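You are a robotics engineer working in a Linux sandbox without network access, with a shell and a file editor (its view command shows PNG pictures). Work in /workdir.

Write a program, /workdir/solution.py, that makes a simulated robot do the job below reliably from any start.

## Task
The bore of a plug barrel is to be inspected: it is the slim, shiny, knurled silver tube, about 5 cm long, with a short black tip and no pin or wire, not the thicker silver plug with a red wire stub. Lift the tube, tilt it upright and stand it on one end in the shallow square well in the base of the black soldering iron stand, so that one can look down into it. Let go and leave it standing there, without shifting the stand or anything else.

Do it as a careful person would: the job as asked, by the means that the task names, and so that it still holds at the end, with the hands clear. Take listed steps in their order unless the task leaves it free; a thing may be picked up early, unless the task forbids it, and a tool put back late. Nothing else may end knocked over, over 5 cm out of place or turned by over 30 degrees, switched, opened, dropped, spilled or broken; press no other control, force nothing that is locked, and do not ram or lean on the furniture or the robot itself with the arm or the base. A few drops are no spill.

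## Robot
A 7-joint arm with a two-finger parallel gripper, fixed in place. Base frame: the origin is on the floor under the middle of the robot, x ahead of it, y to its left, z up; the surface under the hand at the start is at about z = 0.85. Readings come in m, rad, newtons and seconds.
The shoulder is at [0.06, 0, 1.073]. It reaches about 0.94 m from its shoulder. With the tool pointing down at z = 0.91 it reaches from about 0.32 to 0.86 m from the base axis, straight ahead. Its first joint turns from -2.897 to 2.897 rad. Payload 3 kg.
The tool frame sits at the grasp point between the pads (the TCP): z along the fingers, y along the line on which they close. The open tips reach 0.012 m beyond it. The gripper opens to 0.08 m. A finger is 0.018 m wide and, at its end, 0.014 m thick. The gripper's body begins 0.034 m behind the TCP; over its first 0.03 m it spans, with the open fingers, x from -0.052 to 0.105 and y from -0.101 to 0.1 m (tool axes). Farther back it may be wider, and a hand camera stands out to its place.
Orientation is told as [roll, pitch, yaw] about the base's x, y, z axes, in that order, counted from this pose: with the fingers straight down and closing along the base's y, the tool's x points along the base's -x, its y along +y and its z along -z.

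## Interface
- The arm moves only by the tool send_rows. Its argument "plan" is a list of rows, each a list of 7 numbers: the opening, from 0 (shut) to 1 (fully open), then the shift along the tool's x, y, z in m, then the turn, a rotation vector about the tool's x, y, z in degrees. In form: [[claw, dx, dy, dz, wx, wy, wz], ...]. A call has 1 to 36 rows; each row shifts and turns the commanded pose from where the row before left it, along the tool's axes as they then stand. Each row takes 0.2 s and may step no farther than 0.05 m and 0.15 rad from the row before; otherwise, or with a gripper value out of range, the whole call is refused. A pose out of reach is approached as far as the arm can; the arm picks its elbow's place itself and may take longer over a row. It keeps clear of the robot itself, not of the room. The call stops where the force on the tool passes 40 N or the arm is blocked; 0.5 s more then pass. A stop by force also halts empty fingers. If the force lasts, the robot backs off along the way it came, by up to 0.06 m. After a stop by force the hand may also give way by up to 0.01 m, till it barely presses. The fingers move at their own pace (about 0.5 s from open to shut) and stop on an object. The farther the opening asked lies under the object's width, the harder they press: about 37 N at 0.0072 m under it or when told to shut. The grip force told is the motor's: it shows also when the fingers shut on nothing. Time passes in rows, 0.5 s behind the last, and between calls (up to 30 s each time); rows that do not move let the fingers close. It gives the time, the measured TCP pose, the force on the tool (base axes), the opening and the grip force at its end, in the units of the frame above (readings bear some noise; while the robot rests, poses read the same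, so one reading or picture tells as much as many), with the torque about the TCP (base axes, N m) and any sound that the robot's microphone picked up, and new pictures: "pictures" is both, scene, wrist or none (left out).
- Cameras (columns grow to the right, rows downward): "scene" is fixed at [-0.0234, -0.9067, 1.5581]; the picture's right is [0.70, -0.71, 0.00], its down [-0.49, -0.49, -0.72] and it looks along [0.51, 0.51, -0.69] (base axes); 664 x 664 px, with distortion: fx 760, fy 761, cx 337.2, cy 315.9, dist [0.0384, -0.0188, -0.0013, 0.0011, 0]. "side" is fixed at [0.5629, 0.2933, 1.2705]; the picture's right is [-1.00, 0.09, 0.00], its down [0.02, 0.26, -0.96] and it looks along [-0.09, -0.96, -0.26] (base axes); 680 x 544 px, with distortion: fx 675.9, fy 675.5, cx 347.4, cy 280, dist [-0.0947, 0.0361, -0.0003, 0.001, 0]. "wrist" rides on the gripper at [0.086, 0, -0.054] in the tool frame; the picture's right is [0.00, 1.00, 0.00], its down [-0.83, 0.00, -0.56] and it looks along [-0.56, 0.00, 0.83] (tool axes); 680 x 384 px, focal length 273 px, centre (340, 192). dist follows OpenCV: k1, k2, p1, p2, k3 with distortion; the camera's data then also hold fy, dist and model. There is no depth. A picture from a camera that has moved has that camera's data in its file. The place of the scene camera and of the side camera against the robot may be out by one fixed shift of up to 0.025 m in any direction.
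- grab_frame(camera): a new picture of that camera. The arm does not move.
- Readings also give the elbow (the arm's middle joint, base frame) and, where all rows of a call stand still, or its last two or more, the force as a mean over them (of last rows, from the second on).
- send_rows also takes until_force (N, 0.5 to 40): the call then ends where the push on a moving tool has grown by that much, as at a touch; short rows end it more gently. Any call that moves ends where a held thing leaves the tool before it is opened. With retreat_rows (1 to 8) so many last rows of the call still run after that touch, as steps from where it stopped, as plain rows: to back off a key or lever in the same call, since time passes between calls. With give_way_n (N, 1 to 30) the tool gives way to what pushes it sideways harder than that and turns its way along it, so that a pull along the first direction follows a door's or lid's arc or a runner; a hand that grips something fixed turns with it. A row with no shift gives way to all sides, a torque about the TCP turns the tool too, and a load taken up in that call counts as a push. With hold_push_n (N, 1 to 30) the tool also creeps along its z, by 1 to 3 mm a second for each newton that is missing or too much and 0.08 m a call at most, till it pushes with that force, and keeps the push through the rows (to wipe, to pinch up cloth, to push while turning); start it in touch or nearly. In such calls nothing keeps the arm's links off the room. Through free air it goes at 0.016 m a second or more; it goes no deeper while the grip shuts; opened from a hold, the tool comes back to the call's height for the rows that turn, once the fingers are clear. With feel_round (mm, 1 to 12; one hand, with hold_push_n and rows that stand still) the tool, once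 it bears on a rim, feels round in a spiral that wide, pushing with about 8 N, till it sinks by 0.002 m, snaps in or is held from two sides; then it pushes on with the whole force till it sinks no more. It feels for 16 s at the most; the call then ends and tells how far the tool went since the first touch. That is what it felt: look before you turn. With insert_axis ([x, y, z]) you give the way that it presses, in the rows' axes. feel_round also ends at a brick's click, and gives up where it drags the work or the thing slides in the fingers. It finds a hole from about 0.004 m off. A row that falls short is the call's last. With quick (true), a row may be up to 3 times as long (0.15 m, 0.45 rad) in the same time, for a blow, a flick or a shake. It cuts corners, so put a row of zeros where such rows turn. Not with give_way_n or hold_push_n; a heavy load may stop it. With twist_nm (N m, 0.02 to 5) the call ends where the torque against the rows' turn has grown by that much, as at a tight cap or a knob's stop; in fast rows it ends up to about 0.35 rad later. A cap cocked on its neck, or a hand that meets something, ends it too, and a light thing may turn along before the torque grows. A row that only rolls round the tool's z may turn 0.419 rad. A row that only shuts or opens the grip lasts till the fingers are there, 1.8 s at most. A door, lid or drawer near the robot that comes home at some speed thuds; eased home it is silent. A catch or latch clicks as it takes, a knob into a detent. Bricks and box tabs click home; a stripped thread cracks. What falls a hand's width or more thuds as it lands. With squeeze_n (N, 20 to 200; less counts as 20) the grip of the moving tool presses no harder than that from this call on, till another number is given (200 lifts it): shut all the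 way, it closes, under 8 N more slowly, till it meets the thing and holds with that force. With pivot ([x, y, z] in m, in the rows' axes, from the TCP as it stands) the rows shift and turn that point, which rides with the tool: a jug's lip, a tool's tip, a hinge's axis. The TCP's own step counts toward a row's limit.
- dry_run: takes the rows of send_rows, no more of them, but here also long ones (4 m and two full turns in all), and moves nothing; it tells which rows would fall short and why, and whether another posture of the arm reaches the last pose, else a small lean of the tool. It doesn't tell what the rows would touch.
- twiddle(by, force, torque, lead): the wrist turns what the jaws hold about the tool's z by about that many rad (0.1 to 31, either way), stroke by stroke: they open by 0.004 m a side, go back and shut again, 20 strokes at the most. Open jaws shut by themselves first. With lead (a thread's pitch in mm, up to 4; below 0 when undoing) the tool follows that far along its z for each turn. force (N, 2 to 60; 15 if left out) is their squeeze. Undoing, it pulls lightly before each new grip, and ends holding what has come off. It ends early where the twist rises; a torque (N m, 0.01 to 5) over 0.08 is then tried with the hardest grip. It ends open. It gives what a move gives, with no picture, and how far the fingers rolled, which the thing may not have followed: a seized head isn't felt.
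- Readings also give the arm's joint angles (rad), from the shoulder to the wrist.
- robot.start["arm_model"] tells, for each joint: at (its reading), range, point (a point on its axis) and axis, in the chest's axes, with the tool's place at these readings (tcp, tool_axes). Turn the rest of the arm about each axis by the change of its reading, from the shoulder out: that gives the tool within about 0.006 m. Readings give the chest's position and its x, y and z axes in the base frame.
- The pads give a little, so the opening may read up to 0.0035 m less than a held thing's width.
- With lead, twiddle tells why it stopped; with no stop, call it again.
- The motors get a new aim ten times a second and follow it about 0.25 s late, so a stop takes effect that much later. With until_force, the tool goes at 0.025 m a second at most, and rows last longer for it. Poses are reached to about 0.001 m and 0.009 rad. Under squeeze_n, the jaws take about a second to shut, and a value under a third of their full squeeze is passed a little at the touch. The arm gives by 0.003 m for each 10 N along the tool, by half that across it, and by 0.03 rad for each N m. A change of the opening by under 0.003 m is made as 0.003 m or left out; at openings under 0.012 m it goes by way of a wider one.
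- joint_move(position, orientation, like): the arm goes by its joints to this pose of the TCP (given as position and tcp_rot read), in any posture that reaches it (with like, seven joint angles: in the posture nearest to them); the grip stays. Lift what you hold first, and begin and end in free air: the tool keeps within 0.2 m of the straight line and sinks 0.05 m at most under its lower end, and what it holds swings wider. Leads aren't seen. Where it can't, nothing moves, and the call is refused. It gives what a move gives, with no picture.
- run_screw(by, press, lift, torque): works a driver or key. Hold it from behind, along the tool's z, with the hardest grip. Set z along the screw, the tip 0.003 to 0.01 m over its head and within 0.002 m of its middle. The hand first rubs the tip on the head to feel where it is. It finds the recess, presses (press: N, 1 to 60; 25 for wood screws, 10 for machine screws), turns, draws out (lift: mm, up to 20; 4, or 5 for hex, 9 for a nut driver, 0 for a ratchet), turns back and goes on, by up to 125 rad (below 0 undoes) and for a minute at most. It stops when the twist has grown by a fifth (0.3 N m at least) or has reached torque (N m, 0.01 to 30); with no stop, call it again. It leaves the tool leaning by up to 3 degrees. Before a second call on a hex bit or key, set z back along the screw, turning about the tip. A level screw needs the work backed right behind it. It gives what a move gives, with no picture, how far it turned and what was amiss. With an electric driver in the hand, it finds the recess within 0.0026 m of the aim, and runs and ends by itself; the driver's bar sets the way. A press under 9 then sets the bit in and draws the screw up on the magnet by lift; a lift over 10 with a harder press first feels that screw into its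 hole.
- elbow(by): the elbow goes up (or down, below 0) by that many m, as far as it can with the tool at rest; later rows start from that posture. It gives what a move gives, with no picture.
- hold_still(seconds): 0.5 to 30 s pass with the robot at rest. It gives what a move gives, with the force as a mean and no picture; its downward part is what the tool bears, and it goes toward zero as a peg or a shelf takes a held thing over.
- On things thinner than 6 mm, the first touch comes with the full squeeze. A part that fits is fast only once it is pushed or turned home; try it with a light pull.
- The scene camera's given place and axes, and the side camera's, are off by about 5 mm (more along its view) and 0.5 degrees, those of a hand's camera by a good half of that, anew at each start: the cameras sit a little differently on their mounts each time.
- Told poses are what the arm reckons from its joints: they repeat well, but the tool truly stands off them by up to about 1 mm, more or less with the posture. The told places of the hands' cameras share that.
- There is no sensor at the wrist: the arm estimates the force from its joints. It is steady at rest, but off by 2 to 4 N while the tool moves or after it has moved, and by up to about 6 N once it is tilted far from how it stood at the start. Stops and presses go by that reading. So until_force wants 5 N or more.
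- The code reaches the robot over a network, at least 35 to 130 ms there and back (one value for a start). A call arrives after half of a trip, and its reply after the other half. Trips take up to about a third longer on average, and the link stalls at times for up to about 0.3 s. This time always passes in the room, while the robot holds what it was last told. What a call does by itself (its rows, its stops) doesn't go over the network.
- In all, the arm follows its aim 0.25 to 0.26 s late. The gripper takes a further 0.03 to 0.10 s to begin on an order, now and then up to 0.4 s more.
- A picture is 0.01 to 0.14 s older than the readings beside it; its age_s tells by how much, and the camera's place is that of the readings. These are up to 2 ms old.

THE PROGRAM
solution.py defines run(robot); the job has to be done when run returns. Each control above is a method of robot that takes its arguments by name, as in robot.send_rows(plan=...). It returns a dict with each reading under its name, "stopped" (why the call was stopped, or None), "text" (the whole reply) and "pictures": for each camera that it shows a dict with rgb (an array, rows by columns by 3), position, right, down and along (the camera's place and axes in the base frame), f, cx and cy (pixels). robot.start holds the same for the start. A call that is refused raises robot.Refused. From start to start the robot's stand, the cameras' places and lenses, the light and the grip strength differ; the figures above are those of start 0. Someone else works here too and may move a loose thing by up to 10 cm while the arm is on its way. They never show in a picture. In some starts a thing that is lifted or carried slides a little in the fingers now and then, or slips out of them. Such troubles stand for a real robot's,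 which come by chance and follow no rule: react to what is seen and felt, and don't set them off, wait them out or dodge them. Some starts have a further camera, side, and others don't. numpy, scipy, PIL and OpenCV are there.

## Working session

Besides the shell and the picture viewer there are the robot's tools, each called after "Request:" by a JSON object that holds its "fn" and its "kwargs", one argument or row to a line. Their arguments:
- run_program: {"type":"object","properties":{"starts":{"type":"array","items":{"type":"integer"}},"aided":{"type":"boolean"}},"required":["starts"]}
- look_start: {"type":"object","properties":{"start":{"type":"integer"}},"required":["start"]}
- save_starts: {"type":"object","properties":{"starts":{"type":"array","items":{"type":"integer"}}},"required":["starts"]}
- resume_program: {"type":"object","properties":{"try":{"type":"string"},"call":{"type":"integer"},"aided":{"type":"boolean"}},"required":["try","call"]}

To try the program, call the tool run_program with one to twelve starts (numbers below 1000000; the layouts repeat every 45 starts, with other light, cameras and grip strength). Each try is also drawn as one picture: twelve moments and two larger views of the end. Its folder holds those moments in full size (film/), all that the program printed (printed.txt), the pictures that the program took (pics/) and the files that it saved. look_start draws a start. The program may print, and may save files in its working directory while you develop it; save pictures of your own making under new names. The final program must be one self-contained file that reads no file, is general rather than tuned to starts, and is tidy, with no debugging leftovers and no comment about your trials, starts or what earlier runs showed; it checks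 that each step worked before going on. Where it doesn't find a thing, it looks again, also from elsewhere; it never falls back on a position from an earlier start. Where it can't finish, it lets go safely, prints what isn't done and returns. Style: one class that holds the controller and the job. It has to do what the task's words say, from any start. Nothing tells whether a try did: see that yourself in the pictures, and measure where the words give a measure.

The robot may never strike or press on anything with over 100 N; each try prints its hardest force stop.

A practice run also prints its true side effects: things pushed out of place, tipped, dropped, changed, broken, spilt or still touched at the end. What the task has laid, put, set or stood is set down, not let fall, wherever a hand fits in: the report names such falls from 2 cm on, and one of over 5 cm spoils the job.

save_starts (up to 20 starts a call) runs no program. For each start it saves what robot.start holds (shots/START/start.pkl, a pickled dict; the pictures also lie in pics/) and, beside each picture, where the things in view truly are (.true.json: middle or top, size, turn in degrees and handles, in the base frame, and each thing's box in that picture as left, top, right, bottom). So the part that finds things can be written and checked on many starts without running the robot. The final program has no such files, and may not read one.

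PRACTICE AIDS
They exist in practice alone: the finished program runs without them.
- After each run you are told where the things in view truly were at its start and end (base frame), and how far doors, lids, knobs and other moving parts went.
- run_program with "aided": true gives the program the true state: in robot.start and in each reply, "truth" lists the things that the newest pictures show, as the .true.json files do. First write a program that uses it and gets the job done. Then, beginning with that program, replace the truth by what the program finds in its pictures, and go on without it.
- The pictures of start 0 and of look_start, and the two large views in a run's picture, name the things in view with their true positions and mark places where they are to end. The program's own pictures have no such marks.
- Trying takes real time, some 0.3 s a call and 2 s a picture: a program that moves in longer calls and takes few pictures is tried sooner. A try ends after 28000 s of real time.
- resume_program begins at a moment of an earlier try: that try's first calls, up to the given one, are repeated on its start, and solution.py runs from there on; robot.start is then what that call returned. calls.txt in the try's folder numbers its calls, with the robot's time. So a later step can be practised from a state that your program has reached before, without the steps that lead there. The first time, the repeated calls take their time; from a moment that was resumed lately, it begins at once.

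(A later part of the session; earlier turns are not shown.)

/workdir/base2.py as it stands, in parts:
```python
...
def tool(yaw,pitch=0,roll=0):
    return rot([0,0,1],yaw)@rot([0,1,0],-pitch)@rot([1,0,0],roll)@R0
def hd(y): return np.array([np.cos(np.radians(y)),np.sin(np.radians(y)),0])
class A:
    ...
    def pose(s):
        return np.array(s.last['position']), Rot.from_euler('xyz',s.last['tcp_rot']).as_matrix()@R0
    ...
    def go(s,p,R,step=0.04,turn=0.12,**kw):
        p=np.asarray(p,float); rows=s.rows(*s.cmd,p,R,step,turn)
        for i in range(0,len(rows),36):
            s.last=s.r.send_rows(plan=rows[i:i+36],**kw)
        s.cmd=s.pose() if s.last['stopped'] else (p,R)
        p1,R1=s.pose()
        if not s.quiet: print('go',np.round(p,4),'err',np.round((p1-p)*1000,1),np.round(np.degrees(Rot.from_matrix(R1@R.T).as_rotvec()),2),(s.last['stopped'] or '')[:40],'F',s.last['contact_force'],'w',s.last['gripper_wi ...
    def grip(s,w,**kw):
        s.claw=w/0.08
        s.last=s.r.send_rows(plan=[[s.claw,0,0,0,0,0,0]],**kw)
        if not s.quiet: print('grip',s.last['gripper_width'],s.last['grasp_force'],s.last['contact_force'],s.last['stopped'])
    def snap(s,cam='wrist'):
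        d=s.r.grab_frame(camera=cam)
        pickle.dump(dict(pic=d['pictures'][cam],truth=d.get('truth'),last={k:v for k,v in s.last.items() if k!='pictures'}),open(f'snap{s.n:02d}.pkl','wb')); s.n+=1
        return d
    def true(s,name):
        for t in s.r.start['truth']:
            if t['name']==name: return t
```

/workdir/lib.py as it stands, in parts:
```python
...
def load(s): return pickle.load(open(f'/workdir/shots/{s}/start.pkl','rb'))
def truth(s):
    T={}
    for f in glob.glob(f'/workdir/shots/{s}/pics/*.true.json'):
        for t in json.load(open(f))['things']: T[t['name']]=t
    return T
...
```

View /workdir/v/b.png

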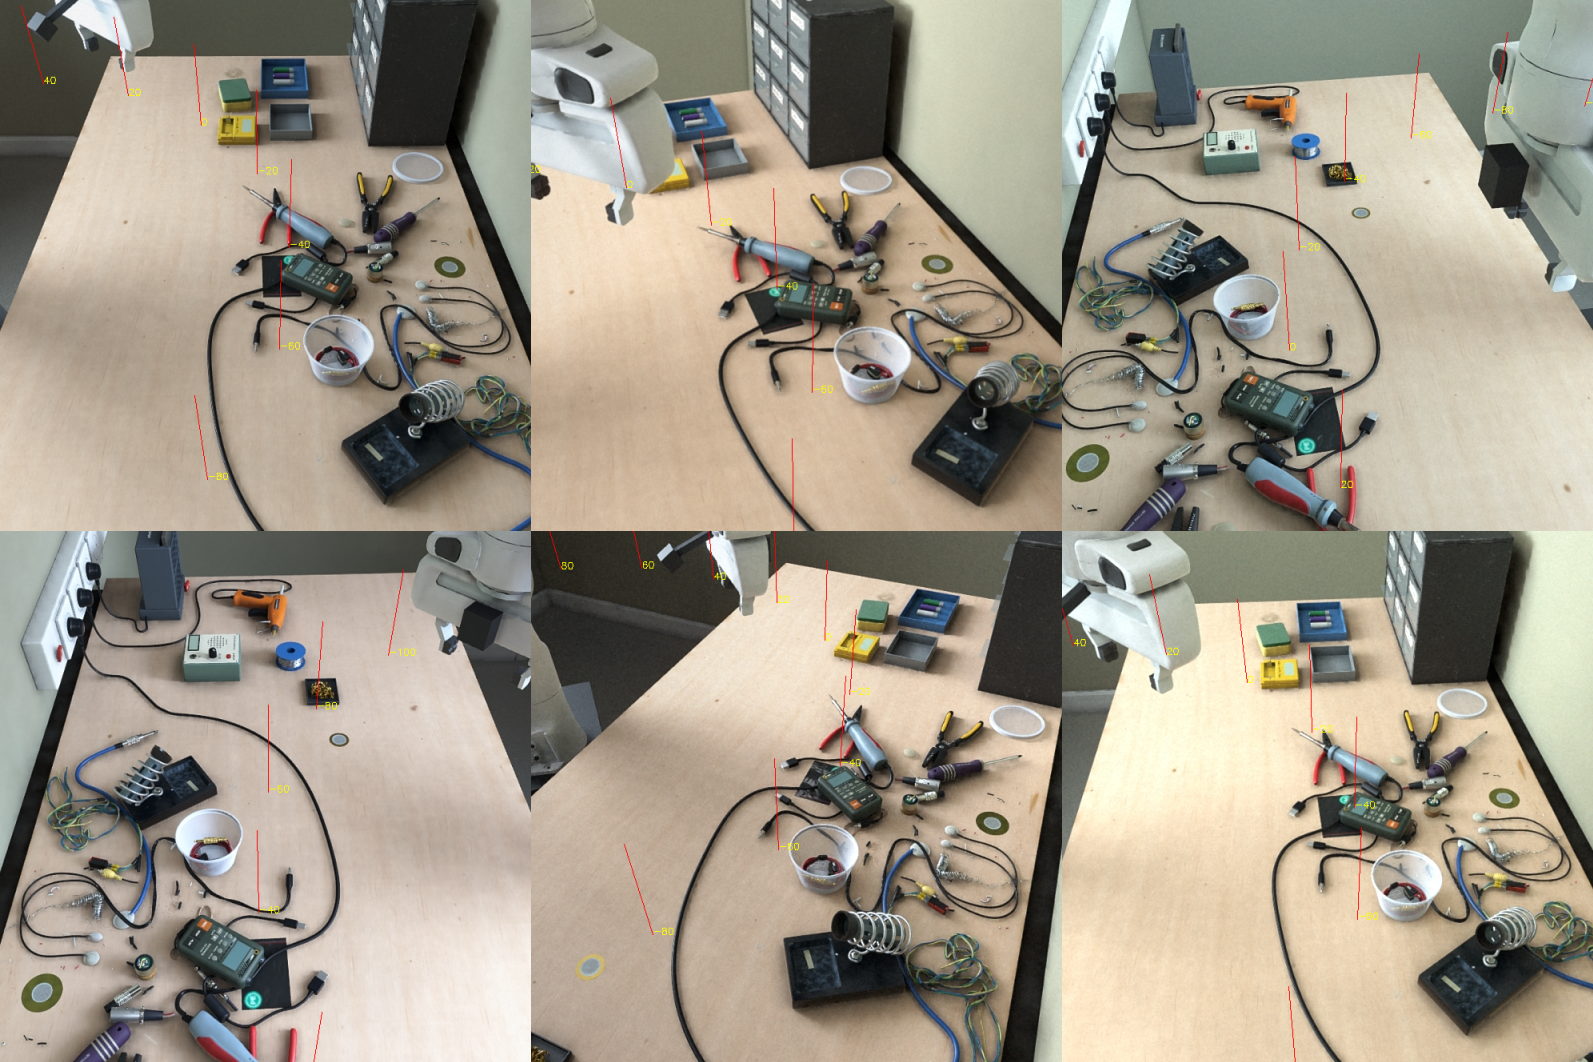

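```bash
cd /workdir; cat > t.py <<'E'
from lib import *
for s in range(0,60,2):
    d=load(s); c=d['pictures']['scene']; T=truth(s)
    p=np.array(c['position']);a=np.array(c['along']); P=p+a*(0.85-p[2])/a[2]
    az=lambda P:(round(np.degrees(np.arctan2(P[1],P[0]-0.06))),round(np.hypot(P[1],P[0]-0.06),2))
    print(s,az(P),az(d['position']),az(T['knurled plug barrel']['centre']) if 'knurled plug barrel' in T else None, az(T['iron stand sponge well']['top']) if 'iron stand sponge well' in T else None)
E
python t.py | tr '\n' ';'
cp base2.py solution.py; cat >> solution.py <<'E'
def run(robot):
    a=A(robot); a.quiet=True; log=open('log.txt','w'); seen={}
    def tb(tag):
        d=a.snap(); o=tag
        for t in d['truth']:
            c=t.get('centre',t.get('top')); n=t['name']
            if 'offcut' not in n and c is not None:
                if n in seen and n!='knurled plug barrel' and np.linalg.norm(np.array(c)-seen[n])>0.004: print('MOVED',tag,n,seen[n],c)
                seen[n]=np.array(c)
            if n=='knurled plug barrel':
                p,R=a.pose(); o+=f" {c} t{t['tilt']} {np.round(1000*R.T@(np.array(c)-p),1)}"
        print(a.n-1,o,a.last['gripper_width'],a.last['position'],a.last['stopped'] and 'S',file=log,flush=True)
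    for t in robot.start['truth']:
        if 'centre' in t or 'top' in t: seen[t['name']]=np.array(t.get('centre',t.get('top')))
    b=a.true('knurled plug barrel'); w=a.true('iron stand sponge well')
    B=np.array(b['centre'])*[1,1,0]; W=np.array(w['top'])*[1,1,0]; by=b['yaw']-94; wy=w['yaw']-180
    SH=np.array([0.06,0,0]); c=robot.start['pictures']['scene']
    p=np.array(c['position']);al=np.array(c['along']); P=p+al*(0.85-p[2])/al[2]-SH; az0=np.degrees(np.arctan2(P[1],P[0]))
    for k in (30,0,-30):
        a.go(SH+0.64*hd(az0+k)+1.04*Z,tool(az0+k)); tb('survey')
    a.go(W-0.06*hd(wy)+1.0*Z,tool(wy)); tb('stand')
    az=np.degrees(np.arctan2(W[1],W[0]-0.06))
    a.go(SH+0.42*hd(az)+1.08*Z,tool(az)); tb('bare')
    ab=np.degrees(np.arctan2(B[1],B[0]-0.06))
    a.go(B+0.0*hd(ab)+0.96*Z,tool(ab)); tb('close')
    if np.linalg.norm(seen['knurled plug barrel'][:2]-B[:2])>0.003: print('BARREL MOVED',B,seen['knurled plug barrel']); a.snap('scene'); return
    a.grip(0.0175)
    a.go(B+0.04*hd(by)+0.935*Z,tool(by)); tb('nadir')
    G=B-0.0187*hd(by)
    a.go(G+0.9*Z,tool(by)); tb('hover')
    if np.linalg.norm(seen['knurled plug barrel'][:2]-B[:2])>0.003: print('BARREL MOVED',B,seen['knurled plug barrel']); a.snap('scene'); return
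    a.go(G+0.865*Z,tool(by),step=0.005,until_force=7)
    a.grip(0.0); tb('shut')
    a.go(G+0.945*Z,tool(by),step=0.015); tb('lifted')
    S=SH+0.46*hd(az+8); sy=az+8-75
    a.go(S+0.945*Z,tool(sy)); tb('carried')
    if a.last['gripper_width']<0.005: print('LOST'); a.snap('scene'); return
    a.go(S+0.878*Z,tool(sy)); a.go(S+0.860*Z,tool(sy),step=0.002,until_force=5); tb('laid')
    a.grip(0.026)
    a.go(S+0.9*Z,tool(sy)); tb('up')
    G=seen['knurled plug barrel']*[1,1,0]-0.009*hd(sy)
    a.go(G+0.9*Z,tool(sy,30)); tb('tilted')
    a.go(G+0.866*Z,tool(sy,30),step=0.005,until_force=7)
    a.grip(0); tb('shut')
    a.go(G+0.94*Z,tool(sy,30),step=0.02); tb('lifted')
    a.go(G+0.94*Z,tool(sy,-60)); tb('upright')
    R=tool(wy+180,-60)
    a.go(W+0.935*Z-0.1*hd(wy),R); tb('front')
    if a.last['gripper_width']<0.005: print('LOST'); a.snap('scene'); return
    W=seen['iron stand sponge well']*[1,1,0]-0.011*hd(wy)
    a.go(W+0.925*Z,R); tb('over')
    a.go(W+0.885*Z,R,step=0.002,until_force=5); tb('touch')
    a.grip(0.035); tb('open')
    p,_=a.pose()
    a.go(p-0.05*R[:,2],R,step=0.01); tb('back')
    a.go(p-0.12*R[:,2]+0.04*Z,R); tb('back')
    print(seen['knurled plug barrel']-seen['iron stand sponge well'])
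E
cp solution.py collect1.py
```

```text
0 (-41, np.float64(0.59)) (-15, np.float64(0.39)) (-42, np.float64(0.78)) (-69, np.float64(0.79));2 (-35, np.float64(0.56)) (-70, np.float64(0.44)) (-38, np.float64(0.79)) (-65, np.float64(0.77));4 (-64, np.float64(0.73)) (-88, np.float64(0.52)) (-35, np.float64(0.8)) (-62, np.float64(0.76));6 (-33, np.float64(0.67)) (-46, np.float64(0.35)) (-42, np.float64(0.78)) (-69, np.float64(0.79));8 (-38, np.float64(0.6)) (-21, np.float64(0.49)) (-38, np.float64(0.79)) (-65, np.float64(0.77));10 (-66, np.float64(0.8)) (-55, np.float64(0.37)) (-35, np.float64(0.8)) (-62, np.float64(0.76));12 (-46, np.float64(0.57)) (-34, np.float64(0.43)) (-42, np.float64(0.78)) (-69, np.float64(0.79));14 (-69, np.float64(0.76)) (-22, np.float64(0.33)) (-38, np.float64(0.79)) (-65, np.float64(0.77));16 (-28, np.float64(0.82)) (-18, np.float64(0.38)) (-35, np.float64(0.8)) (-62, np.float64(0.76));18 (-36, np.float64(0.75)) (-20, np.float64(0.37)) (-42, np.float64(0.78)) (-69, np.float64(0.79));20 (-34, np.float64(0.6)) (-55, np.float64(0.37)) (-38, np.float64(0.79)) (-65, np.float64(0.77));22 (-66, np.float64(0.69)) (-94, np.float64(0.42)) (-35, np.float64(0.8)) (-62, np.float64(0.76));24 (-72, np.float64(0.76)) (-91, np.float64(0.56)) (-42, np.float64(0.78)) (-69, np.float64(0.79));26 (-71, np.float64(0.94)) (-73, np.float64(0.36)) (-38, np.float64(0.79)) (-65, np.float64(0.77));28 (-30, np.float64(0.72)) (-25, np.float64(0.46)) (-35, np.float64(0.8)) (-62, np.float64(0.76));30 (-65, np.float64(0.9)) (-55, np.float64(0.41)) (-35, np.float64(0.8)) (-62, np.float64(0.76));32 (-29, np.float64(0.61)) (-9, np.float64(0.44)) (-35, np.float64(0.8)) (-62, np.float64(0.76));34 (-38, np.float64(0.62)) (-62, np.float64(0.46)) (-38, np.float64(0.79)) (-65, np.float64(0.77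));36 (-32, np.float64(0.7)) (-63, np.float64(0.4)) (-38, np.float64(0.79)) (-65, np.float64(0.77));38 (-42, np.float64(0.77)) (-92, np.float64(0.41)) (-38, np.float64(0.79)) (-65, np.float64(0.77));40 (-34, np.float64(0.59)) (-63, np.float64(0.45)) (-38, np.float64(0.79)) (-65, np.float64(0.77));42 (-20, np.float64(0.89)) (-5, np.float64(0.5)) (10, np.float64(0.78)) (-18, np.float64(0.74));44 (-28, np.float64(0.72)) (-7, np.float64(0.5)) (-38, np.float64(0.79)) (-65, np.float64(0.77));46 (-65, np.float64(0.87)) (-43, np.float64(0.44)) (-35, np.float64(0.8)) (-62, np.float64(0.76));48 (-37, np.float64(0.6)) (-47, np.float64(0.41)) (-42, np.float64(0.78)) (-69, np.float64(0.79));50 (-23, np.float64(0.92)) (-28, np.float64(0.33)) (10, np.float64(0.78)) (-18, np.float64(0.74));52 (-25, np.float64(0.74)) (-56, np.float64(0.4)) (-35, np.float64(0.8)) (-62, np.float64(0.76));54 (-70, np.float64(0.77)) (-62, np.float64(0.47)) (-42, np.float64(0.78)) (-69, np.float64(0.79));56 (-24, np.float64(0.76)) (-93, np.float64(0.38)) (-38, np.float64(0.79)) (-65, np.float64(0.77));58 (-70, np.float64(0.79)) (-96, np.float64(0.39)) (-35, np.float64(0.8)) (-62, np.float64(0.76));
```

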